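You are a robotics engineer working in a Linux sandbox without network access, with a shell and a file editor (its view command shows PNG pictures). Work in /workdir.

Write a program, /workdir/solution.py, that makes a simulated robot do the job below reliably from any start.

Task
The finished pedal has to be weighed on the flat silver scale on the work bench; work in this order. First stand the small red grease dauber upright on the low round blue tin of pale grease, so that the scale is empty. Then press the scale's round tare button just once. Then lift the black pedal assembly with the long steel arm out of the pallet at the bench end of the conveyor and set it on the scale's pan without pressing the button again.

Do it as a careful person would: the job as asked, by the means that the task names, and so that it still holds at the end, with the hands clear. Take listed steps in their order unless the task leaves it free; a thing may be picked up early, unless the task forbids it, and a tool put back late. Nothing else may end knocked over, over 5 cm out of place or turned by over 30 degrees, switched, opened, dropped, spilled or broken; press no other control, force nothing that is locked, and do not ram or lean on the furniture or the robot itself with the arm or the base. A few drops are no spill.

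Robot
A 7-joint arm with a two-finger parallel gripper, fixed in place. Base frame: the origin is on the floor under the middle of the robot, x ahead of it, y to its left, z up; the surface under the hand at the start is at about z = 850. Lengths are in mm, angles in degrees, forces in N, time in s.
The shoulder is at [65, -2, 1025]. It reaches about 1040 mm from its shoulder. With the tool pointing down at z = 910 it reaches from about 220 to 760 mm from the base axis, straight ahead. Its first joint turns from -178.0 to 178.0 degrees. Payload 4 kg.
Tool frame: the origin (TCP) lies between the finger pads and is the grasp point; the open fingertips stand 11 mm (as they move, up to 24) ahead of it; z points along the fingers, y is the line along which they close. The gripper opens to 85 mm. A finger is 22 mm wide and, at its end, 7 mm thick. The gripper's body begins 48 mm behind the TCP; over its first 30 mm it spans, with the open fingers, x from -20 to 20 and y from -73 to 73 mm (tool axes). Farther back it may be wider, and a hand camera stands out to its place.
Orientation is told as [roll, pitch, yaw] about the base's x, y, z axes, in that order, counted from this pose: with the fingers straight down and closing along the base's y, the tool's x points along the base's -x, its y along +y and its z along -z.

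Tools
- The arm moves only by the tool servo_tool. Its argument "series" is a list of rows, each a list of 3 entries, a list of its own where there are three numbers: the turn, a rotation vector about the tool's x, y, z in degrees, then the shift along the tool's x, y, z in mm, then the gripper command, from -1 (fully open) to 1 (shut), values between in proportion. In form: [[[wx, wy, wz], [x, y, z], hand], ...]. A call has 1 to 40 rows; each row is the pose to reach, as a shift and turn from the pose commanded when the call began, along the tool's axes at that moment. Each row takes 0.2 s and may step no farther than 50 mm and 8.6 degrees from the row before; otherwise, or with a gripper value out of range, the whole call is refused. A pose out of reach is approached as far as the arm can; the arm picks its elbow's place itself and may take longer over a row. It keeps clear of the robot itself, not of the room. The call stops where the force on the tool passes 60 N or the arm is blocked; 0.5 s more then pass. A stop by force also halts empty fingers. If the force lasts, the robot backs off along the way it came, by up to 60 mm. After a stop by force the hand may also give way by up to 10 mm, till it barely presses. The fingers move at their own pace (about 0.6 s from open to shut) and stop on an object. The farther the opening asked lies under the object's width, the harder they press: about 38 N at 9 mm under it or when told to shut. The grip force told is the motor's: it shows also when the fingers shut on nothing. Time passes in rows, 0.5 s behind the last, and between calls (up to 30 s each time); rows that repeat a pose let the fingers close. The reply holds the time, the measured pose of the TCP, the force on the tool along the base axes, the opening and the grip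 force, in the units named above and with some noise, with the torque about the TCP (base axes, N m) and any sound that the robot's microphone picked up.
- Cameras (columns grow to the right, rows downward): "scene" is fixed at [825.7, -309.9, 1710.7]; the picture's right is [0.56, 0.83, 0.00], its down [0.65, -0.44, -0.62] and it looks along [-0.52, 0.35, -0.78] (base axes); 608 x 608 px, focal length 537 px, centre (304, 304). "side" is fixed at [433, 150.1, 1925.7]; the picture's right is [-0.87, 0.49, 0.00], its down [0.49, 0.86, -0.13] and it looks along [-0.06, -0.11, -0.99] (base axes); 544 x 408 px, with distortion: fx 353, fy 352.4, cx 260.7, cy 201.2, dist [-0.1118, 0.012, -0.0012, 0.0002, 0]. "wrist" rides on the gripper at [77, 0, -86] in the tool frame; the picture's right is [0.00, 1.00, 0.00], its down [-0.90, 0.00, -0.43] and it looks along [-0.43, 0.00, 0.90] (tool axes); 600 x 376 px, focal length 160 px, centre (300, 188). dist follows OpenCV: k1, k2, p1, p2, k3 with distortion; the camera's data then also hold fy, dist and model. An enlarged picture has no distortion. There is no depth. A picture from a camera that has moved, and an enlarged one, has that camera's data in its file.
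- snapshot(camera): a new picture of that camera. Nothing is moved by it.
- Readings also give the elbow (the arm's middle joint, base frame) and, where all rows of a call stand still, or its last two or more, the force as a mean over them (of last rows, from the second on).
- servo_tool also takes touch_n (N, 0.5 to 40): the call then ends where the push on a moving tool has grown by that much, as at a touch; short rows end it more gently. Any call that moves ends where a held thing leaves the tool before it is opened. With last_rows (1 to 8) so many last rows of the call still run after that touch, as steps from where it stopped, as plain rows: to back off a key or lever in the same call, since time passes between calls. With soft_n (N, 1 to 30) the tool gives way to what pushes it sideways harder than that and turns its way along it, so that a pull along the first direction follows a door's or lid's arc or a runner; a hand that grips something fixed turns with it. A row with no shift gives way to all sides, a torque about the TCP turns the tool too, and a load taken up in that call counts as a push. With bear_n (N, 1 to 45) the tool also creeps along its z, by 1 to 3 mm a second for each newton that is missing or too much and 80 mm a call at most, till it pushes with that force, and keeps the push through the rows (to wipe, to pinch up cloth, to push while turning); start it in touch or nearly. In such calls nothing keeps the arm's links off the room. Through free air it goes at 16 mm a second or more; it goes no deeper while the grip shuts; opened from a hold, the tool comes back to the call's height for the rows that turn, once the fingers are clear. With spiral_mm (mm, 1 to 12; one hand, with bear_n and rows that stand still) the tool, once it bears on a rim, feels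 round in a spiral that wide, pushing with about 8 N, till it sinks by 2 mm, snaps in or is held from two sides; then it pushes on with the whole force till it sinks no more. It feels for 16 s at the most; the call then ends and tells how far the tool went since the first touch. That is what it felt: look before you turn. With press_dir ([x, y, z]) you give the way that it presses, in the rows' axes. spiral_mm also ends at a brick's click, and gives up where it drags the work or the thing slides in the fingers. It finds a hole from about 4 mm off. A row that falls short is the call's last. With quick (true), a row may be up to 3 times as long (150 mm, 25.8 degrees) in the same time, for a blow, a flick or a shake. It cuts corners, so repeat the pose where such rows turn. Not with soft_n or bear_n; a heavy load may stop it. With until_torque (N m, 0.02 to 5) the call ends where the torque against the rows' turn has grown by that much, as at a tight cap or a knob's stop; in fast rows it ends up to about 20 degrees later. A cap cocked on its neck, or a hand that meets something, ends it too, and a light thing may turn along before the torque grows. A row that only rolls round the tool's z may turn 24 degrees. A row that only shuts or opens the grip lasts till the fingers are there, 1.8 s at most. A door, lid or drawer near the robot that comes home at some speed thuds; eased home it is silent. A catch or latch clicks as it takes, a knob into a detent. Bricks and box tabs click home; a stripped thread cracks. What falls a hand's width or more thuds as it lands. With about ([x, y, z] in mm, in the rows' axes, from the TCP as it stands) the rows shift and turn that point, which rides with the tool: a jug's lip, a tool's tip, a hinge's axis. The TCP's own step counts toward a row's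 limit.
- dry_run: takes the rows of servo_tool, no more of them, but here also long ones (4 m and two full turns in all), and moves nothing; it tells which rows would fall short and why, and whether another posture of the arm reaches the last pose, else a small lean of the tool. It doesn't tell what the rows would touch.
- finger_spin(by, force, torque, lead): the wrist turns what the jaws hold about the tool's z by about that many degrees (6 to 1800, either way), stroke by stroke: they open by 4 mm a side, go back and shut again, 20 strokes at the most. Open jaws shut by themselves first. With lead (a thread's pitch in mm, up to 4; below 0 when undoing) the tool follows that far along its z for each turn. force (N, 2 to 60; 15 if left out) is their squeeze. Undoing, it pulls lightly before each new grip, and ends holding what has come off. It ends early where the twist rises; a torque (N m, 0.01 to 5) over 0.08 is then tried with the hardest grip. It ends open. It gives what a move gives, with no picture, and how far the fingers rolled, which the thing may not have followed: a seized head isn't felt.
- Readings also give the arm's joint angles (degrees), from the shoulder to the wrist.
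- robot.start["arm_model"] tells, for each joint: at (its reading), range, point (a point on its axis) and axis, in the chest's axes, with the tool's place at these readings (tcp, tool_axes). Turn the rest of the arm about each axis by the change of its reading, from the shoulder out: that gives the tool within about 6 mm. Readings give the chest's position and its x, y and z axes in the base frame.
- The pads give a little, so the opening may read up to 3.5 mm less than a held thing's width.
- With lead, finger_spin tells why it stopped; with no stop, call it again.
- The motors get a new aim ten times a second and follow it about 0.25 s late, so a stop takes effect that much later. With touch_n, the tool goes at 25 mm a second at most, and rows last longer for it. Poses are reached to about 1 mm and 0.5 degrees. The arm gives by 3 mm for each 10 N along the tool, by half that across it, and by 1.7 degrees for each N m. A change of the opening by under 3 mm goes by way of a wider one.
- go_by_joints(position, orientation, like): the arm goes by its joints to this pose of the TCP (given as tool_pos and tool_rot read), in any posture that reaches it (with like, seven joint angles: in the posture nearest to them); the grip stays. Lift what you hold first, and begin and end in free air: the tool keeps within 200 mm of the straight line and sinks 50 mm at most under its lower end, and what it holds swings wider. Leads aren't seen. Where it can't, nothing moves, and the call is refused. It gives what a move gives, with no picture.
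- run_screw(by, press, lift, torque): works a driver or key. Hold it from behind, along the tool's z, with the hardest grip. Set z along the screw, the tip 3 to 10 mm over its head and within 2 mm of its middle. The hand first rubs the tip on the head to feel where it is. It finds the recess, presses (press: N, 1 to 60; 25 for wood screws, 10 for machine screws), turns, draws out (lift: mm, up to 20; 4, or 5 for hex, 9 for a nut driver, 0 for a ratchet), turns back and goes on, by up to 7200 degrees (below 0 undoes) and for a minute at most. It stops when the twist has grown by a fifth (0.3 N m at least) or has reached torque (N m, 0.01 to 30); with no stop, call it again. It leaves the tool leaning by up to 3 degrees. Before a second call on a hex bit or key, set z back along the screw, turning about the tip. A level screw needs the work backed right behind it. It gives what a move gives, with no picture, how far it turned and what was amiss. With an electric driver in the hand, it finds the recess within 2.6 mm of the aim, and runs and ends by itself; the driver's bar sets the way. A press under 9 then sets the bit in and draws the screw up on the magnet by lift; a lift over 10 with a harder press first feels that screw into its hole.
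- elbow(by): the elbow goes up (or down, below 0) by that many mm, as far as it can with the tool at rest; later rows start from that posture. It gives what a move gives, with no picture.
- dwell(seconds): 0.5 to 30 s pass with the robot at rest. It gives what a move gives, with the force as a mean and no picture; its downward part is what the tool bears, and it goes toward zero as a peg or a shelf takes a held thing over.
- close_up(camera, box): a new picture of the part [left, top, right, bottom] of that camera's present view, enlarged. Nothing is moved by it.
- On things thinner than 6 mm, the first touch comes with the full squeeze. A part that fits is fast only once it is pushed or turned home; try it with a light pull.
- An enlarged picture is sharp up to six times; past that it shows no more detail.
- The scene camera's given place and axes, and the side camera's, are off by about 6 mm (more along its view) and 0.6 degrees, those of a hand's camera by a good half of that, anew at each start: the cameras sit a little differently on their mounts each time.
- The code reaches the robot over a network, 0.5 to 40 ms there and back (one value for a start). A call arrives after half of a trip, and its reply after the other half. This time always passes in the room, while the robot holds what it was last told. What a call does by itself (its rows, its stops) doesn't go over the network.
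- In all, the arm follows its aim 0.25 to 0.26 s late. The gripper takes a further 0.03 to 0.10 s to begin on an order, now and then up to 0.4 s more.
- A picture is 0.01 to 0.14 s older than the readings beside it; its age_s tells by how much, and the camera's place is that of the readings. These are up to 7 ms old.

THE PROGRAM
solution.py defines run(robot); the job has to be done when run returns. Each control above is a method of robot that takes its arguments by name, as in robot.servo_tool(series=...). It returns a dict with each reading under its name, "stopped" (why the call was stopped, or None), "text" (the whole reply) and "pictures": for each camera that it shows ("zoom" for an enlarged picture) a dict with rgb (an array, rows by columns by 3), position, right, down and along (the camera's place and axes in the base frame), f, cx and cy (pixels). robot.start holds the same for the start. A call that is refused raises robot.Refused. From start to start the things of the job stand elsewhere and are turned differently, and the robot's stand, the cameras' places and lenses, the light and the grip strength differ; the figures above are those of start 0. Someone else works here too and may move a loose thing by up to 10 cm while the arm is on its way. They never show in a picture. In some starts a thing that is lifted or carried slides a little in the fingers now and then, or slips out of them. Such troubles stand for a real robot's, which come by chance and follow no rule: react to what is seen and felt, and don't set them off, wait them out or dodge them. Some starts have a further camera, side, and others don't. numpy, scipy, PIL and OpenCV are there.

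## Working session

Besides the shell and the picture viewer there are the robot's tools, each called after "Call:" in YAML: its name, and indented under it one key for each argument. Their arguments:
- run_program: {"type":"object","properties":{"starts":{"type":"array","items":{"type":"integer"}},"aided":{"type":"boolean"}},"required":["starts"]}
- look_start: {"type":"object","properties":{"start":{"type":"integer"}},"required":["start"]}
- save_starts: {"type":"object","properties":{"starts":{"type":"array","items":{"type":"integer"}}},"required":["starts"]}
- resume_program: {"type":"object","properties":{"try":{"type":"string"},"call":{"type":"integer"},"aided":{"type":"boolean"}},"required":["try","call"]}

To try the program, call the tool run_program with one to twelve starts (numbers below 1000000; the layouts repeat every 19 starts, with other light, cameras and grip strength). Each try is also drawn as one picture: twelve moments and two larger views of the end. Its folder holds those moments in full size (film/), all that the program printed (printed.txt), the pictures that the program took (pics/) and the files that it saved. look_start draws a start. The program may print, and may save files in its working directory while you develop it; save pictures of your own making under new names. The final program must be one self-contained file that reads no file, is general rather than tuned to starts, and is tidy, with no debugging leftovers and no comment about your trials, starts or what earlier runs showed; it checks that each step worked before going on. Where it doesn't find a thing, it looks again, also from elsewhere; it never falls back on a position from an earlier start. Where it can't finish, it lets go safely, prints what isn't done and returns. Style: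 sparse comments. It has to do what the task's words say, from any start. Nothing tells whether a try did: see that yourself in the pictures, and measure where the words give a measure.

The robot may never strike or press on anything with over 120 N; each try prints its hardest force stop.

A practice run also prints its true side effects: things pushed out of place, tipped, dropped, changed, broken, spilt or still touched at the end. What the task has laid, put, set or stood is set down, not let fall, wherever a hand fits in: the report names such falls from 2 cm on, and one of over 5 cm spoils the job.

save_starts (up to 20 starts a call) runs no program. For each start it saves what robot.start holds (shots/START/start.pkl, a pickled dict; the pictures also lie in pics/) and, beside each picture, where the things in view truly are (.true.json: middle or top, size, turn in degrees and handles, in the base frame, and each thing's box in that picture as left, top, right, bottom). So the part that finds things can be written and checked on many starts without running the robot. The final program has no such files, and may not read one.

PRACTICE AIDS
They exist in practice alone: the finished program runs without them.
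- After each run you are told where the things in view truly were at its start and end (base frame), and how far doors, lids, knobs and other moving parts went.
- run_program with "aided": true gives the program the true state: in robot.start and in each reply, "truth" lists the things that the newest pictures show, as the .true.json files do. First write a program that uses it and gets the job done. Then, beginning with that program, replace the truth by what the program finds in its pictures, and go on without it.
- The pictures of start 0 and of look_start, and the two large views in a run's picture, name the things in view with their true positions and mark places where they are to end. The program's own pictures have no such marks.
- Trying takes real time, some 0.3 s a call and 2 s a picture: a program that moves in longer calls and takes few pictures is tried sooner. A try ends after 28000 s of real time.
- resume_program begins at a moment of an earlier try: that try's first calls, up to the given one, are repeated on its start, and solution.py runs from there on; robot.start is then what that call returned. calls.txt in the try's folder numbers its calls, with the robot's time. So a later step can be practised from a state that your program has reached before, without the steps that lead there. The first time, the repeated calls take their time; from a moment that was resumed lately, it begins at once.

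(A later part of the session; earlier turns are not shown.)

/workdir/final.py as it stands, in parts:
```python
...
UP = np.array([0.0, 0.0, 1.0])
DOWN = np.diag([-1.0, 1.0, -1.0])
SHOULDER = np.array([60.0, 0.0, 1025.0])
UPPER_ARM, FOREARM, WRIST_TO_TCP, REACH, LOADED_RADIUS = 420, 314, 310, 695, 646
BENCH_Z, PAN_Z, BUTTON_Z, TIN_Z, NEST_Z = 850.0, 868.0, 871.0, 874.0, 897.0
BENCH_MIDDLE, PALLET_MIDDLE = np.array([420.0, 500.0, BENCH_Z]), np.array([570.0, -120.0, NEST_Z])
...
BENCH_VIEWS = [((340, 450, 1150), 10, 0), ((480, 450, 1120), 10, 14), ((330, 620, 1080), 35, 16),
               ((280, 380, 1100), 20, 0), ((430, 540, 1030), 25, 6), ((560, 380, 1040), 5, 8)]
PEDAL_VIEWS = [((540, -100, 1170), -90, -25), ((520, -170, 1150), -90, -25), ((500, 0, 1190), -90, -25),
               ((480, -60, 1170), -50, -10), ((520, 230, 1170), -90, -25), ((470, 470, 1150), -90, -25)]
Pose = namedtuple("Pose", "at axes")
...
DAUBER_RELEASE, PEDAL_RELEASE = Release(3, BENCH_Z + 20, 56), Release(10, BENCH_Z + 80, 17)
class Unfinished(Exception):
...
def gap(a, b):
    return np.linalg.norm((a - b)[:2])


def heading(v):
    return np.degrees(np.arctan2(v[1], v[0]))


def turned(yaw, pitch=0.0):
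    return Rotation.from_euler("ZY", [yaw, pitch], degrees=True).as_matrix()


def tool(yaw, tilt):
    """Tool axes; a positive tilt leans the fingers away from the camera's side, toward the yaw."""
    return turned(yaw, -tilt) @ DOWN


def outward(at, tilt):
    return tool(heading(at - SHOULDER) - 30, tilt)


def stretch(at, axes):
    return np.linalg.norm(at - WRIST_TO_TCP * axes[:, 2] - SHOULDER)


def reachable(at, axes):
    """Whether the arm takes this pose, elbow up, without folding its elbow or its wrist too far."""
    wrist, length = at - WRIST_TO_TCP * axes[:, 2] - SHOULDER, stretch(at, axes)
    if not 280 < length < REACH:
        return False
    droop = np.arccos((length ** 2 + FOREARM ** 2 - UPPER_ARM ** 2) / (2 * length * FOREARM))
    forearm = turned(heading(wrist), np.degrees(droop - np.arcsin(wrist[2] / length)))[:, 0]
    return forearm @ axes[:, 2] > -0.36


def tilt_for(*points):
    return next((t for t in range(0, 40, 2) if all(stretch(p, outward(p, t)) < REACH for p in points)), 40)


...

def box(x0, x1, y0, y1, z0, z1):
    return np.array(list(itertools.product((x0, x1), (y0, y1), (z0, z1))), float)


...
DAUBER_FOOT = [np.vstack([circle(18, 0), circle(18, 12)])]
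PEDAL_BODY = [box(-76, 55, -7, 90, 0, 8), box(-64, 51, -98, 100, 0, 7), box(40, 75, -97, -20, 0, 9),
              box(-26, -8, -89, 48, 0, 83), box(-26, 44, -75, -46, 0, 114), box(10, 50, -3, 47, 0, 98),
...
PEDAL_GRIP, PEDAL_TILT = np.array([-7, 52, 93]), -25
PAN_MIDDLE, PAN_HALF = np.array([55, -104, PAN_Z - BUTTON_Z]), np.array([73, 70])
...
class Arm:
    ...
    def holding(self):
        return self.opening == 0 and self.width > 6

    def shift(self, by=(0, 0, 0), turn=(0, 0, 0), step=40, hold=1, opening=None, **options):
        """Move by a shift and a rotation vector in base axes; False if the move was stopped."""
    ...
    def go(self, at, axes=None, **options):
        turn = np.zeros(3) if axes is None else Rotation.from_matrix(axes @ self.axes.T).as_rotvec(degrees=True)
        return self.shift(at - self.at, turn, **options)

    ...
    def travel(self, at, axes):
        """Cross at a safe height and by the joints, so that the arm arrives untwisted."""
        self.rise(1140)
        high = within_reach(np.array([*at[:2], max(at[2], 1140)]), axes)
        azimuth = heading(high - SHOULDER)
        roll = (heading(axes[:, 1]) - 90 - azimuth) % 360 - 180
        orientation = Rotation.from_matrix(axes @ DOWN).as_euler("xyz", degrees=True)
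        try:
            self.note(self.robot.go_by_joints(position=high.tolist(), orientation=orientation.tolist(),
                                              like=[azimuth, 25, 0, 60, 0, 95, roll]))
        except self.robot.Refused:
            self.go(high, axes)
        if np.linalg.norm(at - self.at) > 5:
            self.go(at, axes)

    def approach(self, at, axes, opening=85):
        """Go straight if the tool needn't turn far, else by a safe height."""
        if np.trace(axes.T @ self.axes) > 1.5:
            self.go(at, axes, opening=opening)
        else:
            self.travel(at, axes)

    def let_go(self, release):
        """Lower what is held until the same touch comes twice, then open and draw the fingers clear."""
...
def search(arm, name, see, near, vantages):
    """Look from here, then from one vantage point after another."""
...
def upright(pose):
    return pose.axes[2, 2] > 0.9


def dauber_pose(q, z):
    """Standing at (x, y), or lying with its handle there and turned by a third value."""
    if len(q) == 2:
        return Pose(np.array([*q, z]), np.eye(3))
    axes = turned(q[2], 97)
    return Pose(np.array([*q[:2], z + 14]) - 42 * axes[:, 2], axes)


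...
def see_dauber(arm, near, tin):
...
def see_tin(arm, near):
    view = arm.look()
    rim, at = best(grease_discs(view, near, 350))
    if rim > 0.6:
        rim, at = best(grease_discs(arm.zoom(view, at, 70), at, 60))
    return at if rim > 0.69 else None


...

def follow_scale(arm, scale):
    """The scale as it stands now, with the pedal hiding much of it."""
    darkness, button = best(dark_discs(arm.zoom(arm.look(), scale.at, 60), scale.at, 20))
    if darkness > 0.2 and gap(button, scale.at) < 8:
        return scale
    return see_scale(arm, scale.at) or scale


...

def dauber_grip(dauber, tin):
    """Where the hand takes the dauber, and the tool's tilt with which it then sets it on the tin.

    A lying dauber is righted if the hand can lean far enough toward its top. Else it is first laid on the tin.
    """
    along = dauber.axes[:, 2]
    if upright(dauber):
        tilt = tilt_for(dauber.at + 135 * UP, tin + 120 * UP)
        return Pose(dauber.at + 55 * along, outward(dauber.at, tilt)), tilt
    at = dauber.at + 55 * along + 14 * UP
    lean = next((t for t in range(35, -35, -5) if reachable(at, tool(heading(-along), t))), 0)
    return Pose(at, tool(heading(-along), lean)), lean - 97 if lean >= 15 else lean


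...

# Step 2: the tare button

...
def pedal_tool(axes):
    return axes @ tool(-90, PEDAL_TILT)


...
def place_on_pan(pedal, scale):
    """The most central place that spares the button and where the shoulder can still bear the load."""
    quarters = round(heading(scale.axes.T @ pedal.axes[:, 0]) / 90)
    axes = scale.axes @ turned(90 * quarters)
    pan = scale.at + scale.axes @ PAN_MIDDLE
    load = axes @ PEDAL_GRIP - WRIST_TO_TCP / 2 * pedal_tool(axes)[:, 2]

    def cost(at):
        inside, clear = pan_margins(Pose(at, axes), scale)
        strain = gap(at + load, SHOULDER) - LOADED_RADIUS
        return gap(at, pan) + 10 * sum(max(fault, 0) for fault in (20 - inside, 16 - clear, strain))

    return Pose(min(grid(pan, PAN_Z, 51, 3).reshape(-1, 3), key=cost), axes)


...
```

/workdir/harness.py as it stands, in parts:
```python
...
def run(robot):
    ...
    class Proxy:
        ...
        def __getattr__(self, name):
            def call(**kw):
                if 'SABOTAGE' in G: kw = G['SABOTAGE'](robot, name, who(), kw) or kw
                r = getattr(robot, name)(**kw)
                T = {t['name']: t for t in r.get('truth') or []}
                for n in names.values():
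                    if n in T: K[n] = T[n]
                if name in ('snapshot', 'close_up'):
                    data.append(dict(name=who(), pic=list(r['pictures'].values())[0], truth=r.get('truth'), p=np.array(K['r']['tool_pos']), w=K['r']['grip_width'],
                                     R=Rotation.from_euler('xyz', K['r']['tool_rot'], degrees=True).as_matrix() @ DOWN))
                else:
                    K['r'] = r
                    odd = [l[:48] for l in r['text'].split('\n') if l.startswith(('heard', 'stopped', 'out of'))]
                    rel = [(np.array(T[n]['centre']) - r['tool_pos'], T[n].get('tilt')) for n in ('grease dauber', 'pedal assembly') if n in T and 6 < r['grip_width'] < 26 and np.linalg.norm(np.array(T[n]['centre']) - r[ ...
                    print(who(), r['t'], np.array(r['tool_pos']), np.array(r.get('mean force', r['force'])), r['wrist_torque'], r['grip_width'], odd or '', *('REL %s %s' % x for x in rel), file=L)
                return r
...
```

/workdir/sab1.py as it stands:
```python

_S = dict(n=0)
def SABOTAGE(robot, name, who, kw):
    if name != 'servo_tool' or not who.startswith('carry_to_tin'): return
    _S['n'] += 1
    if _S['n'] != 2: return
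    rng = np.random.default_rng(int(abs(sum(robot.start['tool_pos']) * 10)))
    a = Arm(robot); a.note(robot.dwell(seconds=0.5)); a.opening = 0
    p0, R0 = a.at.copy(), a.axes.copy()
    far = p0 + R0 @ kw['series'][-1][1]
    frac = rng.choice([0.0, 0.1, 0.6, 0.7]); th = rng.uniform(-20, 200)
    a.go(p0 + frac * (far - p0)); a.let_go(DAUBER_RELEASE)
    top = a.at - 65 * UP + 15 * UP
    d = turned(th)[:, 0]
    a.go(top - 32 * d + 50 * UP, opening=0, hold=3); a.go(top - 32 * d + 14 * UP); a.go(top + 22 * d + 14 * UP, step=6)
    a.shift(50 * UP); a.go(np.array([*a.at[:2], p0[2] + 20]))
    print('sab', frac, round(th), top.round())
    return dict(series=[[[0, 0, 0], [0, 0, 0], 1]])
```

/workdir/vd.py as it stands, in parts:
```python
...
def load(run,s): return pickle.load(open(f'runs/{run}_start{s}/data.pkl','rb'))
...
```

Call:
run_program:
  starts: [0,1,6,12,15]
  aided: true

```text
start 0: the program ran to its end; ended at 196 s after 183 calls; force stops 0; side effects: dauber tipped; picture: runs/023_start0/film.png
truly, at the start (base frame, mm): grease dauber middle [490.0, 379.0, 903.0], turned -51.0 degrees; grease tin middle [291.0, 404.0, 862.0], turned 108.0 degrees; parts scale tare button middle [395.0, 433.0, 869.0], slid to -0.0 (shut 0.0, open 2.0); pedal assembly middle [575.0, -198.0, 955.0], turned 180.0 degrees; parts scale pan top [450.0, 329.0, 868.0], turned 180.0 degrees; parts bin middle [80.0, 440.0, 885.0], turned 180.0 degrees; cap screw middle [115.0, 441.0, 859.0], turned -12.0 degrees; cap screw middle [69.0, 421.0, 859.0], turned 98.0 degrees; cap screw middle [82.0, 464.0, 859.0], turned 112.0 degrees; cap screw middle [93.0, 479.0, 859.0], turned -70.0 degrees; cap screw middle [98.0, 503.0, 859.0], turned -82.0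 degrees; line direction switch middle [-75.0, 450.0, 947.0], turned to -40.0 degrees (shut -40.0, open 40.0); cap screw middle [46.0, 483.0, 859.0], turned 4.0 degrees; parts scale middle [450.0, 347.0, 859.0], turned 180.0 degrees; pivot bush middle [116.0, 628.0, 864.0], turned 139.0 degrees; ram switch middle [-170.0, 450.0, 947.0], turned to -40.0 degrees (shut -40.0, open 40.0)
truly, at the end (base frame, mm): grease dauber middle [297.0, 391.0, 889.0], turned 83.0 degrees; grease tin middle [288.0, 397.0, 862.0], turned 108.0 degrees; parts scale tare button middle [395.0, 433.0, 869.0], slid to -0.0 (shut 0.0, open 2.0); pedal assembly middle [575.0, -198.0, 955.0], turned 180.0 degrees; parts scale pan top [450.0, 329.0, 868.0], turned 180.0 degrees; parts scale middle [450.0, 347.0, 859.0], turned 180.0 degrees; parts bin middle [80.0, 440.0, 885.0], turned 180.0 degrees; cap screw middle [93.0, 479.0, 859.0], turned -70.0 degrees; cap screw middle [98.0, 503.0, 859.0], turned -82.0 degrees; cap screw middle [69.0, 421.0, 859.0], turned 98.0 degrees; cap screw middle [46.0, 483.0, 859.0], turned 4.0 degrees; pivot bush middle [116.0, 628.0, 864.0], turned 139.0 degrees; parts bin middle [80.0, 640.0, 885.0], turned 180.0 degrees
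truly, parts that move: parts scale tare button slides from 0 (shut) to 2 (open) mm: -0 at the start, -0 to -0 on the way, -0 at the end; line direction switch turns from -40 (shut) to 40 (open) degrees: -40 at the start, -40 to -40 on the way, -40 at the end; ram switch turns from -40 (shut) to 40 (open) degrees: -40 at the start, -40 to -40 on the way, -40 at the end; pedal arm turns from 0 (shut) to 13 (open) degrees: -0 at the start, -0 to -0 on the way, -0 at the end
sab 0.6 184 [372. 392. 939.]
Not done: stand the dauber on the tin, press the tare button, set the pedal on the pan (the dauber couldn't be stood on the tin).

start 1: the program ran to its end; ended at 221 s after 162 calls; force stops 0; side effects: none; picture: runs/023_start1/film.png
truly, at the start (base frame, mm): grease dauber middle [439.0, 442.0, 903.0], turned 171.0 degrees; grease tin middle [183.0, 316.0, 862.0], turned 9.0 degrees; parts scale tare button middle [345.0, 546.0, 869.0], slid to -0.0 (shut 0.0, open 2.0); pedal assembly middle [525.0, -198.0, 955.0], turned 180.0 degrees; parts scale pan top [400.0, 442.0, 868.0], turned 180.0 degrees; pedal arm middle [472.0, -66.0, 992.0], turned to -0.0 degrees (shut 0.0, open 13.0); black block middle [457.0, -3.0, 918.0], turned 180.0 degrees; fixture pallet middle [535.0, -100.0, 921.0], turned 180.0 degrees
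truly, at the end (base frame, mm): grease dauber middle [187.0, 310.0, 909.0], turned -104.0 degrees; grease tin middle [189.0, 310.0, 862.0], turned 9.0 degrees; parts scale tare button middle [345.0, 546.0, 869.0], slid to -0.0 (shut 0.0, open 2.0); pedal assembly middle [400.0, 421.0, 926.0], turned -179.0 degrees; parts scale pan top [400.0, 442.0, 868.0], turned 180.0 degrees; pedal arm middle [345.0, 552.0, 963.0], turned to -0.0 degrees (shut 0.0, open 13.0); parts scale middle [400.0, 460.0, 859.0], turned 180.0 degrees; cap screw middle [65.0, 441.0, 859.0], turned -12.0 degrees; cap screw middle [48.0, 503.0, 859.0], turned -82.0 degrees; cap screw middle [43.0, 479.0, 859.0], turned -70.0 degrees; parts bin middle [30.0, 440.0, 885.0], turned 180.0 degrees; pivot bush middle [66.0, 628.0, 864.0], turned 139.0 degrees; cap screw middle [32.0, 464.0, 859.0], turned 112.0 degrees
truly, parts that move: parts scale tare button slides from 0 (shut) to 2 (open) mm: -0 at the start, -0 to 1.5 on the way, -0 at the end; pedal arm turns from 0 (shut) to 13 (open) degrees: -0 at the start, -0 to -0 on the way, -0 at the end; line direction switch turns from -40 (shut) to 40 (open) degrees: -40 at the start, -40 to -40 on the way, -40 at the end; far belt button slides from 0 (shut) to 4 (open) mm: -0 at the start, -0 to -0 on the way, -0 at the end; ram switch turns from -40 (shut) to 40 (open) degrees: -40 at the start, -40 to -40 on the way, -40 at the end
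sab 0.0 84 [438. 441. 937.]

start 6: the program ran to its end; ended at 130 s after 111 calls; force stops 0; side effects: none; picture: runs/023_start6/film.png
truly, at the start (base frame, mm): grease dauber middle [560.0, 490.0, 903.0], turned -26.0 degrees; grease tin middle [321.0, 481.0, 862.0], turned -88.0 degrees; parts scale tare button middle [520.0, 516.0, 869.0], slid to -0.0 (shut 0.0, open 2.0); pedal assembly middle [575.0, -148.0, 955.0], turned 180.0 degrees; parts scale pan top [575.0, 412.0, 868.0], turned 180.0 degrees; parts bin middle [80.0, 490.0, 885.0], turned 180.0 degrees; cap screw middle [115.0, 491.0, 859.0], turned -12.0 degrees; cap screw middle [69.0, 471.0, 859.0], turned 98.0 degrees; cap screw middle [82.0, 514.0, 859.0], turned 112.0 degrees; cap screw middle [93.0, 529.0, 859.0], turned -70.0 degrees; cap screw middle [98.0, 553.0, 859.0], turned -82.0 degrees; cap screw middle [46.0, 533.0, 859.0], turned 4.0 degrees; ram switch middle [-170.0, 500.0, 947.0], turned to -40.0 degrees (shut -40.0, open 40.0)
truly, at the end (base frame, mm): grease dauber middle [322.0, 480.0, 909.0], turned 1.0 degrees; grease tin middle [321.0, 481.0, 862.0], turned -88.0 degrees; parts scale tare button middle [520.0, 516.0, 869.0], slid to -0.0 (shut 0.0, open 2.0); pedal assembly middle [572.0, 387.0, 926.0], turned 180.0 degrees; parts scale pan top [575.0, 412.0, 868.0], turned 180.0 degrees; pedal arm middle [520.0, 519.0, 963.0], turned to -0.0 degrees (shut 0.0, open 13.0); parts scale middle [575.0, 430.0, 859.0], turned 180.0 degrees; black block middle [507.0, 47.0, 918.0], turned 180.0 degrees
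truly, parts that move: parts scale tare button slides from 0 (shut) to 2 (open) mm: -0 at the start, -0 to 1.4 on the way, -0 at the end; ram switch turns from -40 (shut) to 40 (open) degrees: -40 at the start, -40 to -40 on the way, -40 at the end; pedal arm turns from 0 (shut) to 13 (open) degrees: -0 at the start, -0 to -0 on the way, -0 at the end
sab 0.0 172 [558. 490. 940.]

start 12: the program ran to its end; ended at 168 s after 151 calls; force stops 0; side effects: dauber tipped; picture: runs/023_start12/film.png
truly, at the start (base frame, mm): grease dauber middle [627.0, 471.0, 903.0], turned 44.0 degrees; grease tin middle [187.0, 327.0, 862.0], turned -16.0 degrees; parts scale tare button middle [552.0, 516.0, 869.0], slid to -0.0 (shut 0.0, open 2.0); pedal assembly middle [625.0, -148.0, 955.0], turned 180.0 degrees; parts scale pan top [607.0, 412.0, 868.0], turned 180.0 degrees; pedal arm middle [572.0, -16.0, 992.0], turned to -0.0 degrees (shut 0.0, open 13.0); black block middle [557.0, 47.0, 918.0], turned 180.0 degrees; fixture pallet middle [635.0, -50.0, 921.0], turned 180.0 degrees
truly, at the end (base frame, mm): grease dauber middle [627.0, 551.0, 875.0], turned -23.0 degrees; grease tin middle [187.0, 327.0, 862.0], turned -16.0 degrees; parts scale tare button middle [552.0, 516.0, 869.0], slid to -0.0 (shut 0.0, open 2.0); pedal assembly middle [625.0, -148.0, 955.0], turned 180.0 degrees; parts scale pan top [607.0, 412.0, 868.0], turned 180.0 degrees; parts scale middle [607.0, 430.0, 859.0], turned 180.0 degrees; cap screw middle [165.0, 491.0, 859.0], turned -12.0 degrees; cap screw middle [148.0, 553.0, 859.0], turned -82.0 degrees; cap screw middle [143.0, 529.0, 859.0], turned -70.0 degrees; parts bin middle [130.0, 490.0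, 885.0], turned 180.0 degrees; cap screw middle [132.0, 514.0, 859.0], turned 112.0 degrees; pivot bush middle [166.0, 678.0, 864.0], turned 139.0 degrees; black block middle [557.0, 47.0, 918.0], turned 180.0 degrees; cap screw middle [119.0, 471.0, 859.0], turned 98.0 degrees
truly, parts that move: parts scale tare button slides from 0 (shut) to 2 (open) mm: -0 at the start, -0 to -0 on the way, -0 at the end; pedal arm turns from 0 (shut) to 13 (open) degrees: -0 at the start, -0 to -0 on the way, -0 at the end; line direction switch turns from -40 (shut) to 40 (open) degrees: -40 at the start, -40 to -40 on the way, -40 at the end; far belt button slides from 0 (shut) to 4 (open) mm: -0 at the start, -0 to -0 on the way, -0 at the end; ram switch turns from -40 (shut) to 40 (open) degrees: -40 at the start, -40 to -40 on the way, -40 at the end; near belt button slides from 0 (shut) to 4 (open) mm: -0 at the start, -0 to -0 on the way, -0 at the end
sab 0.0 105 [627. 471. 938.]
Not done: stand the dauber on the tin, press the tare button, set the pedal on the pan (the dauber couldn't be stood on the tin).

start 15: the program ran to its end; ended at 304 s after 261 calls; force stops 0; side effects: dauber tipped; picture: runs/023_start15/film.png
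truly, at the start (base frame, mm): grease dauber middle [496.0, 574.0, 903.0], turned 34.0 degrees; grease tin middle [292.0, 715.0, 862.0], turned 17.0 degrees; parts scale tare button middle [445.0, 619.0, 869.0], slid to -0.0 (shut 0.0, open 2.0); pedal assembly middle [625.0, -148.0, 955.0], turned 180.0 degrees; parts scale pan top [500.0, 515.0, 868.0], turned 180.0 degrees; parts bin middle [130.0, 490.0, 885.0], turned 180.0 degrees; black block middle [557.0, 47.0, 918.0], turned 180.0 degrees; pedal arm middle [572.0, -16.0, 992.0], turned to -0.0 degrees (shut 0.0, open 13.0); cap screw middle [165.0, 491.0, 859.0], turned -12.0 degrees; cap screw middle [119.0, 471.0, 859.0], turned 98.0 degrees
truly, at the end (base frame, mm): grease dauber middle [485.0, 661.0, 875.0], turned -60.0 degrees; grease tin middle [292.0, 715.0, 862.0], turned 17.0 degrees; parts scale tare button middle [445.0, 619.0, 869.0], slid to -0.0 (shut 0.0, open 2.0); pedal assembly middle [625.0, -148.0, 955.0], turned 180.0 degrees; parts scale pan top [500.0, 515.0, 868.0], turned 180.0 degrees; pivot bush middle [166.0, 678.0, 864.0], turned 139.0 degrees; parts bin middle [130.0, 690.0, 885.0], turned 180.0 degrees; parts scale middle [500.0, 533.0, 859.0], turned 180.0 degrees; pivot bush middle [142.0, 722.0, 863.0], turned -140.0 degrees; pivot bush middle [158.0, 748.0, 863.0], turned 180.0 degrees; pivot bush middle [111.0, 676.0, 864.0], turned -56.0 degrees; parts bin middle [130.0, 490.0, 885.0], turned 180.0 degrees; pivot bush middle [128.0, 752.0, 863.0], turned -160.0 degrees; pivot bush middle [97.0, 723.0, 864.0], turned -166.0 degrees; cap screw middle [96.0, 533.0, 859.0], turned 4.0 degrees; far belt button middle [-25.0, 585.0, 943.0], slid to -0.0 (shut 0.0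, open 4.0)
truly, parts that move: parts scale tare button slides from 0 (shut) to 2 (open) mm: -0 at the start, -0 to -0 on the way, -0 at the end; pedal arm turns from 0 (shut) to 13 (open) degrees: -0 at the start, -0 to -0 on the way, -0 at the end; line direction switch turns from -40 (shut) to 40 (open) degrees: -40 at the start, -40 to -40 on the way, -40 at the end; far belt button slides from 0 (shut) to 4 (open) mm: -0 at the start, -0 to -0 on the way, -0 at the end; line start button slides from 0 (shut) to 4 (open) mm: -0 at the start, -0 to -0 on the way, -0 at the end
sab 0.0 112 [496. 574. 940.]
Not done: stand the dauber on the tin, press the tare button, set the pedal on the pan (the dauber couldn't be stood on the tin).
```

```bash
cd /workdir && cat > lg.py <<'E'
import sys,re
L=open(f'runs/{sys.argv[1]}/log.txt').read().split('\n')
t0,t1=float(sys.argv[2]),float(sys.argv[3]); t=0; b=[]
for l in L:
    w=l.split()
    if not w: continue
    if w[0]=='best': b.append(w[2]); continue
    if not l.startswith((' ','CAL')): t=float(w[1])
    if t0<=t<=t1:
        if l.startswith(' '): print('   ',' '.join(w),b)
        else:
            m=re.match(r'(\S+) (\S+) (\[.*?\]) (\[.*?\]) (\[.*?\]) (.*)',l)
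            if m: print(m[1].split('<')[0][:9],m[2],[round(float(x)) for x in m[3][1:-1].split()],[round(float(x)) for x in m[4][1:-1].split()],m[6][:100])
    b=[]
E
python3 lg.py 023_start0 28 90; echo; python3 lg.py 023_start12 28 65; echo;  python3 lg.py 023_start15 28 75
```

```text
carry_to_ 30.6 [350, 390, 974] [0, 0, 0] 0.0 
    see_tin 14 [290.5 403.8 874. ] ERR [-0.5 -0.2] 0.2s ['0.93', '0.93']
let_go 32.3 [350, 390, 974] [0, 0, 0] 56.8 
let_go 34.0 [350, 391, 1039] [0, 0, -1] 56.8 
    see_tin 16 [290.5 403. 874. ] ERR [-0.5 -1. ] 0.2s ['0.93', '0.93']
    see_dauber 18 [284.7 381.4 887.1] yaw 180.0 up -0.12 ERR [-48.3 -0.6] 1.4s ['0.76', '0.91']
rise 37.5 [349, 391, 1140] [0, 0, 1] 85.1 
travel 41.4 [356, 362, 1138] [0, 0, 0] 85.1 ['out of reach, approached as far as the arm can: ']
travel 42.1 [354, 363, 1137] [1, 0, 0] 85.1 ['out of reach, approached as far as the arm can: ']
    see_dauber 20 [288.7 389.4 887.1] yaw 171.7 up -0.12 ERR [-44.3 7.4] 1.5s ['0.6', '0.96']
reach_for 44.8 [354, 363, 1135] [-1, 0, 0] 36.5 ['out of reach, approached as far as the arm can: ']
    see_dauber 22 [288.4 389.5 887.1] yaw 171.8 up -0.12 ERR [-44.6 7.5] 1.2s ['0.6', '0.98']
reach_for 47.0 [351, 363, 1129] [1, 1, 0] 36.5 ['out of reach, approached as far as the arm can: ']
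let_go 48.3 [351, 363, 1129] [0, 0, 0] 56.2 
let_go 49.2 [349, 363, 1140] [-1, -1, 0] 56.2 ['out of reach, approached as far as the arm can: ']
    see_tin 24 [291.5 404.8 874. ] ERR [0.5 0.8] 0.2s ['0.93', '0.93']
    see_dauber 26 [288.9 389.8 887.1] yaw 171.7 up -0.12 ERR [-44.1 7.8] 1.3s ['0.59', '0.94']
rise 52.4 [349, 363, 1141] [0, 0, 0] 85.3 
travel 53.1 [348, 363, 1141] [0, 0, -1] 85.3 ['out of reach, approached as far as the arm can: ']
travel 53.9 [348, 363, 1139] [1, 0, -1] 85.3 ['out of reach, approached as far as the arm can: ']
    see_dauber 28 [288.8 390.1 887.1] yaw 171.4 up -0.12 ERR [-44.2 8.1] 1.6s ['0.59', '0.98']
reach_for 56.9 [346, 362, 1133] [-1, 0, 0] 36.5 ['out of reach, approached as far as the arm can: ']
    see_dauber 30 [288.7 389.4 887.1] yaw 171.7 up -0.12 ERR [-44.3 7.4] 1.1s ['0.59', '0.98']
reach_for 59.0 [343, 362, 1127] [-1, 0, 0] 36.5 ['out of reach, approached as far as the arm can: ']
let_go 60.3 [343, 362, 1127] [0, 0, 0] 56.4 
let_go 61.2 [342, 362, 1140] [0, 0, 1] 56.4 ['out of reach, approached as far as the arm can: ']
    see_tin 32 [291.5 404.8 874. ] ERR [0.5 0.8] 0.2s ['0.93', '0.93']
    see_dauber 34 [288.7 390.2 887.1] yaw 171.4 up -0.12 ERR [-44.3 8.2] 1.4s ['0.59', '0.94']
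rise 64.4 [342, 362, 1140] [0, 0, 0] 85.2 
travel 65.2 [342, 362, 1139] [1, 1, 0] 85.2 ['out of reach, approached as far as the arm can: ']
travel 65.9 [341, 361, 1138] [0, 0, 0] 85.2 ['out of reach, approached as far as the arm can: ']
    see_dauber 36 [288.8 390.2 887.1] yaw 171.3 up -0.12 ERR [-44.2 8.2] 1.4s ['0.58', '0.98']
reach_for 68.6 [340, 362, 1135] [-1, 0, 0] 35.7 ['out of reach, approached as far as the arm can: ']
    see_dauber 38 [289.3 390.2 887.1] yaw 171.2 up -0.12 ERR [-43.7 8.2] 1.5s ['0.59', '0.98']
reach_for 70.9 [339, 362, 1132] [0, 0, 0] 35.7 ['out of reach, approached as far as the arm can: ']
let_go 72.2 [339, 362, 1132] [0, 0, 0] 56.6 
let_go 73.2 [337, 362, 1145] [1, 0, 1] 56.6 ['out of reach, approached as far as the arm can: ']
    see_tin 40 [292.5 404.8 874. ] ERR [1.5 0.8] 0.2s ['0.92', '0.93']
    see_dauber 42 [289.3 389.8 887.1] yaw 171.6 up -0.12 ERR [-43.7 7.8] 1.6s ['0.58', '0.94']
rise 76.6 [337, 362, 1144] [0, 0, 0] 85.3 
travel 89.8 [377, 341, 1141] [0, 0, 0] 85.3 

carry_to_ 33.5 [623, 494, 974] [0, 0, 0] 0.0 
    see_tin 13 None [187.0, 327.0, 862.0] 0.2s ['0.0']
    see_tin 14 None [187.0, 327.0, 862.0] 0.1s ['0.0']
rise 36.0 [556, 432, 1139] [0, 0, 0] 84.8 
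travel 37.7 [340, 450, 1151] [0, 0, 0] 84.8 
    see_tin 16 [187.2 327.5 874. ] ERR [0.2 0.5] 0.2s ['1.0', '0.96']
rise 39.4 [340, 450, 1150] [0, 0, 0] 84.8 
travel 42.6 [185, 328, 1140] [0, 0, 0] 84.8 
travel 44.4 [187, 329, 952] [0, 0, 1] 84.8 
let_go 45.5 [187, 329, 952] [0, 0, 0] 84.8 
let_go 47.2 [186, 328, 1018] [0, -1, -1] 85.1 
    see_tin 18 [188. 328.5 874. ] ERR [1. 1.5] 0.2s ['1.0', '1.0']
    see_dauber 20 [691.7 560.5 869.1] yaw -17.4 up -0.12 ERR [64.7 9.5] 1.4s ['0.33', '0.74']
rise 51.0 [186, 328, 1139] [0, 0, 1] 85.1 
travel 54.4 [449, 386, 1140] [0, 0, -1] 84.9 
travel 56.1 [512, 448, 985] [0, 1, 0] 84.9 
    see_dauber 21 None [627.0, 551.0, 875.0] 0.0s []
let_go 57.3 [511, 448, 986] [0, 0, 0] 85.3 
let_go 59.1 [512, 450, 1051] [-1, 0, 1] 85.3 
    see_tin 22 None [187.0, 327.0, 862.0] 0.2s ['0.0']
rise 61.2 [448, 386, 1140] [0, 0, 0] 84.8 
travel 62.6 [340, 450, 1150] [0, 0, 0] 84.8 
    see_tin 24 [187.2 327.5 874. ] ERR [0.2 0.5] 0.2s ['1.0', '0.96']
    see_dauber 26 [649.7 526.4 869.1] yaw -69.3 up -0.12 ERR [ 22.7 -24.6] 1.0s ['0.39', '0.77']

carry_to_ 29.7 [489, 593, 975] [0, 0, 0] 0.2 
    see_tin 13 None [292.0, 715.0, 862.0] 0.1s ['0.0']
    see_tin 14 None [292.0, 715.0, 862.0] 0.2s ['0.0']
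rise 32.1 [460, 554, 1140] [0, 0, 1] 85.2 
travel 34.0 [340, 449, 1150] [0, 0, 0] 85.2 
    see_tin 16 [291.8 718.8 874. ] ERR [-0.2 3.8] 0.2s ['1.0', '1.0']
rise 35.5 [340, 450, 1150] [0, 0, 0] 85.2 
travel 37.5 [269, 652, 1140] [0, 0, 0] 85.2 
travel 39.2 [291, 718, 954] [0, 0, 0] 85.2 
let_go 40.4 [291, 717, 954] [0, 0, 0] 85.2 
let_go 42.1 [292, 719, 1020] [0, 0, 1] 85.2 
    see_tin 18 [292.2 715.2 874. ] ERR [0.2 0.2] 0.2s ['1.0', '1.0']
    see_dauber 20 [520.6 637.9 869.1] yaw -47.8 up -0.12 ERR [ 35.6 -23.1] 1.5s ['0.37', '0.9']
rise 45.7 [269, 654, 1141] [0, 0, 0] 85.2 
travel 49.8 [349, 462, 1140] [0, 0, 0] 85.2 
travel 51.5 [394, 538, 986] [0, 0, 0] 85.2 
    see_dauber 22 [515.7 640.5 869.1] yaw -50.3 up -0.12 ERR [ 30.7 -20.5] 1.4s ['0.44', '0.89']
reach_for 56.0 [426, 587, 965] [1, 0, 1] 35.6 ['out of reach, approached as far as the arm can: ']
    see_dauber 24 [511.6 636.3 869.1] yaw -54.7 up -0.12 ERR [ 26.6 -24.7] 1.3s ['0.48', '0.93']
reach_for 58.6 [426, 590, 961] [1, 0, 0] 35.6 ['out of reach, approached as far as the arm can: ']
let_go 59.9 [426, 590, 961] [0, 0, 0] 56.9 
let_go 60.9 [426, 589, 968] [1, 0, 0] 56.9 ['out of reach, approached as far as the arm can: ']
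    see_tin 25 None [292.0, 715.0, 862.0] 0.1s ['0.6']
rise 63.7 [349, 465, 1137] [0, 0, 0] 85.1 
travel 67.3 [340, 450, 1150] [2, 0, 0] 85.1 
    see_tin 27 [290.5 718.8 874. ] ERR [-1.5 3.8] 0.2s ['1.0', '1.0']
    see_dauber 28 None [485.0, 661.0, 875.0] 0.0s []
rise 69.0 [340, 450, 1150] [0, 0, 0] 85.1 
travel 69.8 [340, 450, 1150] [0, 0, 0] 85.1 
    see_dauber 29 None [485.0, 661.0, 875.0] 0.0s []
rise 71.1 [340, 450, 1150] [0, 0, 0] 85.1 
travel 72.6 [477, 446, 1140] [0, 0, 0] 85.1 
travel 73.5 [479, 450, 1119] [0, 0, 0] 85.1 
    see_dauber 31 None [485.0, 661.0, 875.0] 1.6s ['0.43', '0.66']
```

View /workdir/runs/023_start1/film.png

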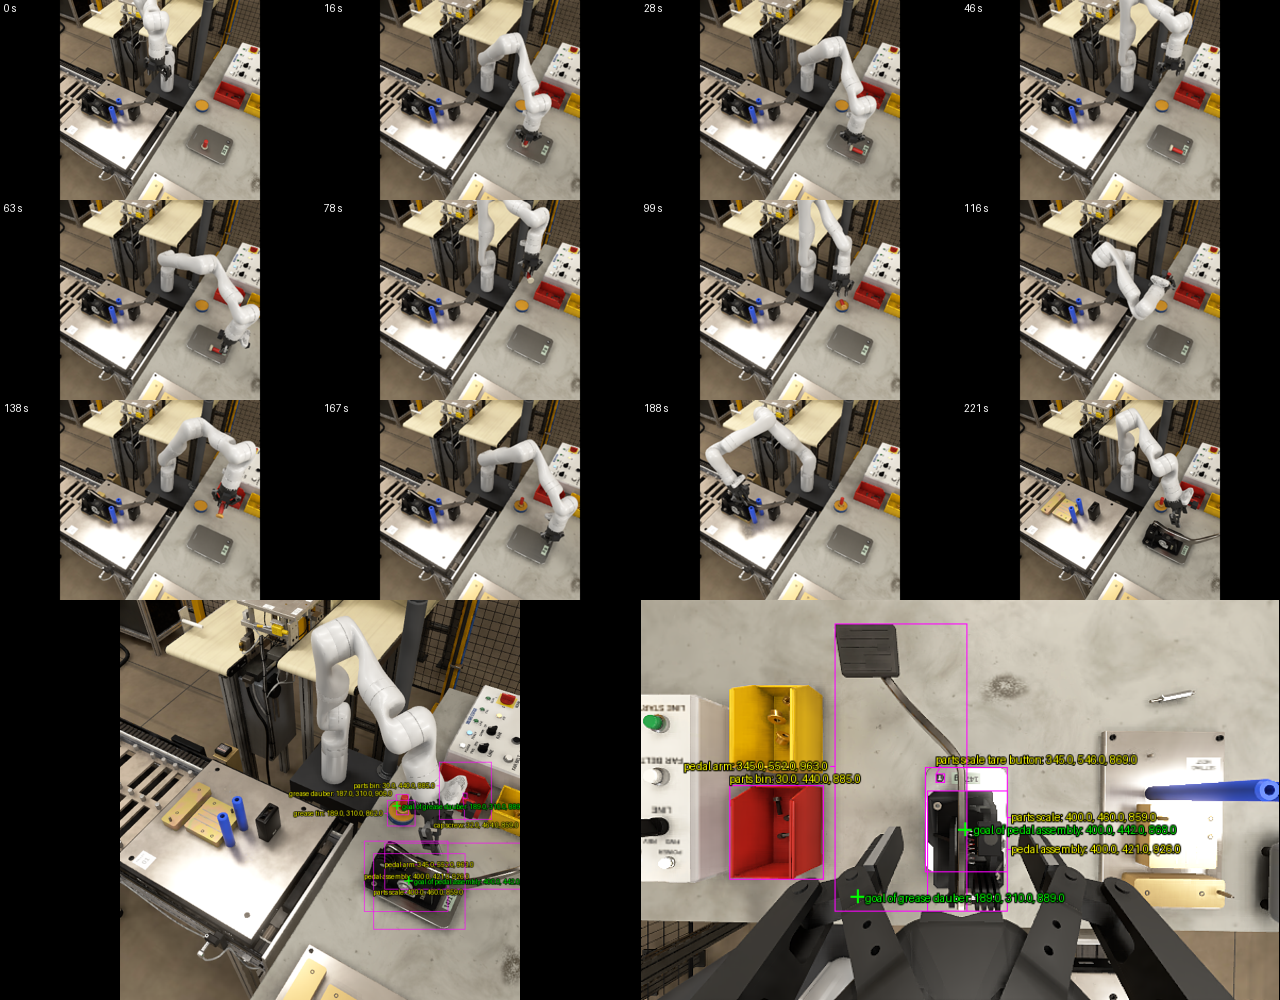

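```bash
cd /workdir && python3 - <<'E'
s=open('final.py').read()
def rep(a,b):
    global s
    assert s.count(a)==1,(s.count(a),a)
    s=s.replace(a,b)
a=s.index('def stretch('); b=s.index('def box(')
s=s[:a]+'''def wrist_offset(at, axes):
    return at - WRIST_TO_TCP * axes[:, 2] - SHOULDER


def posture(at, axes):
    """Joint angles for this pose with the elbow up."""
    wrist = wrist_offset(at, axes)
    length = np.linalg.norm(wrist)
    slope = np.degrees(np.arccos(wrist[2] / length))
    at_shoulder, at_wrist = [np.degrees(np.arccos(np.clip((length ** 2 + a ** 2 - b ** 2) / (2 * length * a), -1, 1)))
                             for a, b in ((UPPER_ARM, FOREARM), (FOREARM, UPPER_ARM))]
    hand = turned(heading(wrist), slope + at_wrist).T @ axes
    swing, bend, roll = heading(hand[:, 2]), np.degrees(np.arccos(np.clip(hand[2, 2], -1, 1))), heading(hand[2])
    return [heading(wrist), slope - at_shoulder, 0, at_shoulder + at_wrist, -swing, bend, roll]


def reachable(at, axes):
    return 280 < np.linalg.norm(wrist_offset(at, axes)) < REACH and posture(at, axes)[5] < 111


def tilt_for(*points):
    return next((t for t in range(0, 40, 2) if all(reachable(p, outward(p, t)) for p in points)), 0)


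def within_reach(at, axes, way=None):
    way = (SHOULDER - at) * [1, 1, 0] if way is None else way
    options = [at + way / np.linalg.norm(way) * k for k in sorted(range(-250, 255, 5), key=abs)]
    return next((p for p in options if reachable(p, axes)), at)


'''+s[b:]
rep('''        azimuth = heading(high - SHOULDER)
        roll = (heading(axes[:, 1]) - 90 - azimuth) % 360 - 180
''','')
rep("like=[azimuth, 25, 0, 60, 0, 95, roll]))","like=[float(angle) for angle in posture(high, axes)]))")
a=s.index('def dauber_grip'); b=s.index('# Step 2')
s=s[:a]+'''def standing_grip(dauber, tin):
    tilt = tilt_for(dauber.at + 135 * UP, tin + 120 * UP)
    return Pose(dauber.at + 55 * UP, outward(dauber.at, tilt))


def lying_grip(dauber):
    """Across the handle's middle, as steeply as the reach allows, with the camera on the far side."""
    middle = dauber.at + 42 * dauber.axes[:, 2]
    tilt = tilt_for(middle + 30 * UP)
    z = outward(middle, tilt)[:, 2]
    y = np.cross(z, dauber.axes[:, 2] * np.sign(dauber.axes[:, 2] @ (middle - SHOULDER)))
    y /= np.linalg.norm(y)
    return Pose(middle - (11 + tilt / 5) * z, np.column_stack([np.cross(y, z), y, z]))


def righting_grip(dauber):
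    along = dauber.axes[:, 2]
    return Pose(dauber.at + 55 * along + 14 * UP, tool(heading(-along), RIGHTING_LEAN))


def take_dauber(arm, dauber, tin, grip_for):
    """Bring the open fingers round the dauber, looking on the way, and shut them. None if it has moved."""
    grip = grip_for(dauber)
    hover = within_reach(grip.at - 110 * grip.axes[:, 2], grip.axes)
    if upright(dauber):
        arm.approach(hover, grip.axes, opening=56)
    else:
        arm.travel(hover, grip.axes)
    for back in (50, 0, 0) if upright(dauber) else (50, 0):
        seen = see_dauber(arm, dauber.at, tin)
        if seen is None or gap(seen.at, dauber.at) > 20 or seen.axes[:, 2] @ dauber.axes[:, 2] < 0.9:
            return None
        dauber, grip = seen, grip_for(seen)
        target = grip.at - back * grip.axes[:, 2]
        if np.linalg.norm(target - arm.at) < 3:
            break
        if upright(dauber):
            arm.go(target, grip.axes, step=15, opening=56)
        else:
            arm.go(target, grip.axes, step=5, opening=36, touch_n=10)
    arm.shift(opening=0, hold=3)
    return dauber if arm.holding() else None


def carry_to_tin(arm, dauber, tin):
    """Bring the held dauber upright over the tin, unless it is lost on the way."""
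    foot, grip_axes = arm.axes.T @ (dauber.at - arm.at), standing_grip(dauber, tin).axes

    def above(tin):
        if upright(dauber):
            sweep = heading(tin - SHOULDER) - heading(dauber.at - SHOULDER)
            options = [turned(sweep - turn) @ grip_axes for turn in (0, 30, 60, 90)]
        else:  # A hand that lies this flat has room only along the bench.
            options = [tool(-turn, RIGHTING_LEAN - LYING_PITCH) for turn in range(0, 100, 5)]
        axes = next((a for a in options if reachable(tin + 24 * UP - a @ foot, a)), options[0])
        return tin + 24 * UP - axes @ foot, axes

    arm.shift(UP * max(TIN_Z + 24 - dauber.at[2], 20), step=10)
    if arm.holding() and not upright(dauber):
        arm.travel(*above(tin))
    for _ in range(4):
        if not arm.holding() or not arm.go(*above(tin), step=20, hold=2):
            return
        seen = see_tin(arm, tin)
        if seen is None:
            seen = search(arm, "tin", see_tin, tin, BENCH_VIEWS)
            arm.travel(*above(seen))
        tin, moved = seen, gap(seen, tin)
        if moved < 6:
            return


def lay_on_pan(arm, dauber, pan):
    """Bring the held, lying dauber over the flat pan, its top turned toward the robot as far as the arm allows."""
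    along = dauber.axes[:, 2]
    underside = arm.axes.T @ (dauber.at + 42 * along - 14 * UP - arm.at)
    spot = pan + 24 * UP + 20 * turned(heading(SHOULDER - pan))[:, 0]
    ideal = heading(SHOULDER - pan) - 30 - heading(along)
    options = [turned(ideal + off) @ arm.axes for off in sorted(range(-180, 180, 20), key=abs)]
    axes = next((a for a in options if reachable(spot - a @ underside, a)), options[0])
    arm.shift(30 * UP, step=10)
    if arm.holding():
        arm.travel(spot - axes @ underside, axes)


def stand_dauber(arm):
    """Returns where the dauber stood at first, which is on the scale. One that has fallen is righted on the pan."""
    tin = search(arm, "tin", see_tin, BENCH_MIDDLE, BENCH_VIEWS)
    see = lambda arm, near: see_dauber(arm, near, tin)
    dauber = search(arm, "dauber", see, BENCH_MIDDLE, BENCH_VIEWS)
    origin, pan = dauber.at, None
    for _ in range(10):
        grip_for = lambda dauber: standing_grip(dauber, tin)
        if not upright(dauber):
            pan = pan_middle(search(arm, "scale", see_scale, origin, BENCH_VIEWS)) if pan is None else pan
            ready = gap(dauber.at, pan) < 55 and reachable(*righting_grip(dauber))
            grip_for = righting_grip if ready else lying_grip
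        taken = take_dauber(arm, dauber, tin, grip_for)
        if taken is None:
            arm.let_go(DAUBER_RELEASE)
        elif grip_for is lying_grip:
            lay_on_pan(arm, taken, pan)
            arm.let_go(DAUBER_RELEASE)
        else:
            carry_to_tin(arm, taken, tin)
            arm.let_go(DAUBER_RELEASE)
            tin = search(arm, "tin", see_tin, tin, BENCH_VIEWS)
        dauber = search(arm, "dauber", see, arm.at, BENCH_VIEWS)
        if upright(dauber) and gap(dauber.at, tin) < 22:
            return origin
    raise Unfinished("the dauber couldn't be stood on the tin")


'''+s[b:]
rep("turned(q[2], 97)","turned(q[2], LYING_PITCH)")
rep("PEDAL_BODY = [","LYING_PITCH, RIGHTING_LEAN = 97, 35\nPEDAL_BODY = [")
rep("    pan = scale.at + scale.axes @ PAN_MIDDLE\n","    pan = pan_middle(scale)\n")
rep("def follow_scale(","def pan_middle(scale):\n    return scale.at + scale.axes @ PAN_MIDDLE\n\n\ndef follow_scale(")
open('final.py','w').write(s)
h=open('harness.py').read()
h=h.replace("r['grip_width'], odd or '',","r['grip_width'], odd or '', 'J%s' % [round(j) for j in r['joint angles']] if name == 'go_by_joints' or odd else '',")
open('harness.py','w').write(h)
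E
cat > t.py <<'E'
exec(open('final.py').read())
import pickle,glob
np.set_printoptions(precision=1,suppress=True,linewidth=200)
for f in sorted(glob.glob('shots/*/start.pkl'))[:4]:
    s=pickle.load(open(f,'rb'))
    R=Rotation.from_euler("xyz", s["tool_rot"], degrees=True).as_matrix() @ DOWN
    print(np.array(posture(np.array(s['tool_pos']),R)), s['joint angles'])
for at,y,t in BENCH_VIEWS+PEDAL_VIEWS: print(at,reachable(np.array(at,float),tool(y,t)),np.array(posture(np.array(at,float),tool(y,t))))
for r in range(240,900,60): print(r,tilt_for(np.array([60,r,1010.])),tilt_for(np.array([60,r,890.])),end='; ')
E
python3 t.py; cat final.py harness.py sab1.py > solution.py
```

```text
[ 71.9   5.3   0.   85.6  -0.   89.1 108.1] [71.4, 5.3, -0.3, 85.8, 0.0, 88.9, 108.3]
[ 19.1   1.2   0.   80.3   0.   98.4 160.8] [121.0, -18.3, 76.8, 82.2, 18.2, 101.5, 138.9]
[ 67.2   5.6   0.   72.8  -0.  101.6 112.8] [76.3, 5.3, 10.8, 73.5, -1.0, 101.3, 114.3]
[ 28.7  14.4   0.   80.1  -0.   85.5 151.2] [6.6, 16.9, -30.7, 79.5, 8.6, 85.9, 143.1]
(340, 450, 1150) True [ 58.1  32.7   0.   42.3  -0.  105.  131.9]
(480, 450, 1120) True [ 51.6  36.3   0.   43.2   9.2  90.  139.2]
(330, 620, 1080) False [ 70.7  44.8   0.   35.2   9.3  87.  144.9]
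(280, 380, 1100) True [ 59.9  17.4   0.   75.5  -0.   87.1 140.1]
(430, 540, 1030) False [ 57.1  48.6   0.   35.    3.2  91.4 148.1]
(560, 380, 1040) True [ 39.5  41.5   0.   47.2   4.5  84.7 145.4]
(540, -100, 1170) False [-25.7  32.8   0.   43.9 -24.4 112.8 108. ]
(520, -170, 1150) False [-33.2  35.2   0.   43.3 -22.8 114.1 116.1]
(500, 0, 1190) True [-16.6  20.9   0.   59.3 -24.9 105.9 101. ]
(480, -60, 1170) True [-12.6  22.1   0.   56.7  -6.4 109.1 140.9]
(520, 230, 1170) True [ 12.1  22.2   0.   61.  -24.4  91.1  76.2]
(470, 470, 1150) True [ 39.6  31.9   0.   49.1 -19.2  82.9  50.1]
240 0 0; 300 0 0; 360 0 0; 420 0 0; 480 0 0; 540 0 0; 600 0 0; 660 8 0; 720 20 12; 780 32 24; 840 0 38; 
```

```bash
cd /workdir && python3 - <<'E'
s=open('final.py').read()
def rep(a,b):
    global s
    assert s.count(a)==1,(s.count(a),a)
    s=s.replace(a,b)
rep('''    return next((t for t in range(0, 40, 2) if all(reachable(p, outward(p, t)) for p in points)), 0)''','''    return next((t for t in range(0, 40, 2) if all(stretch(p, outward(p, t)) < REACH for p in points)), 40)''')
rep('''def wrist_offset(at, axes):
    return at - WRIST_TO_TCP * axes[:, 2] - SHOULDER
''','''def stretch(at, axes):
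    return np.linalg.norm(at - WRIST_TO_TCP * axes[:, 2] - SHOULDER)
''')
rep('''    wrist = wrist_offset(at, axes)
    length = np.linalg.norm(wrist)
''','''    wrist, length = at - WRIST_TO_TCP * axes[:, 2] - SHOULDER, stretch(at, axes)
''')
rep('''def reachable(at, axes):
    return 280 < np.linalg.norm(wrist_offset(at, axes)) < REACH and posture(at, axes)[5] < 111
''','''def reachable(at, axes, wrist_bend=110):
    return 280 < stretch(at, axes) < REACH and posture(at, axes)[5] < wrist_bend
''')
rep("if reachable(p, axes)), at)","if reachable(p, axes, wrist_bend=116)), at)")
open('final.py','w').write(s)
E
cat > t.py <<'E'
old={}; exec(open('final_v1.py').read(),old)
exec(open('final.py').read())
np.set_printoptions(precision=1,suppress=True,linewidth=200)
for x in (525,575,625):
  for y in (-98,-148,-198):
    P=Pose(np.array([x,y,897.]),np.eye(3)); A=pedal_tool(P.axes); o=[]
    for at,way in ((P.at+[-7,45,220],None),(P.at+PEDAL_GRIP+150*UP,np.array([1.,0,0]))):
        o+= [old['within_reach'](at,A,way)-at, within_reach(at,A,way)-at]
    print(x,y,*o)
E
python3 t.py; cat final.py harness.py sab1.py > solution.py
```

```text
525 -98 [0. 0. 0.] [0. 0. 0.] [0. 0. 0.] [0. 0. 0.]
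525 -148 [0. 0. 0.] [0. 0. 0.] [0. 0. 0.] [0. 0. 0.]
525 -198 [0. 0. 0.] [0. 0. 0.] [0. 0. 0.] [0. 0. 0.]
575 -98 [0. 0. 0.] [0. 0. 0.] [0. 0. 0.] [0. 0. 0.]
575 -148 [0. 0. 0.] [0. 0. 0.] [0. 0. 0.] [0. 0. 0.]
575 -198 [0. 0. 0.] [0. 0. 0.] [-10.   0.   0.] [-10.   0.   0.]
625 -98 [-5.   0.5  0. ] [-5.   0.5  0. ] [-15.   0.   0.] [-15.   0.   0.]
625 -148 [-19.7   3.6   0. ] [-19.7   3.6   0. ] [-35.   0.   0.] [-35.   0.   0.]
625 -198 [-43.4  11.9   0. ] [-43.4  11.9   0. ] [-60.   0.   0.] [-60.   0.   0.]
```

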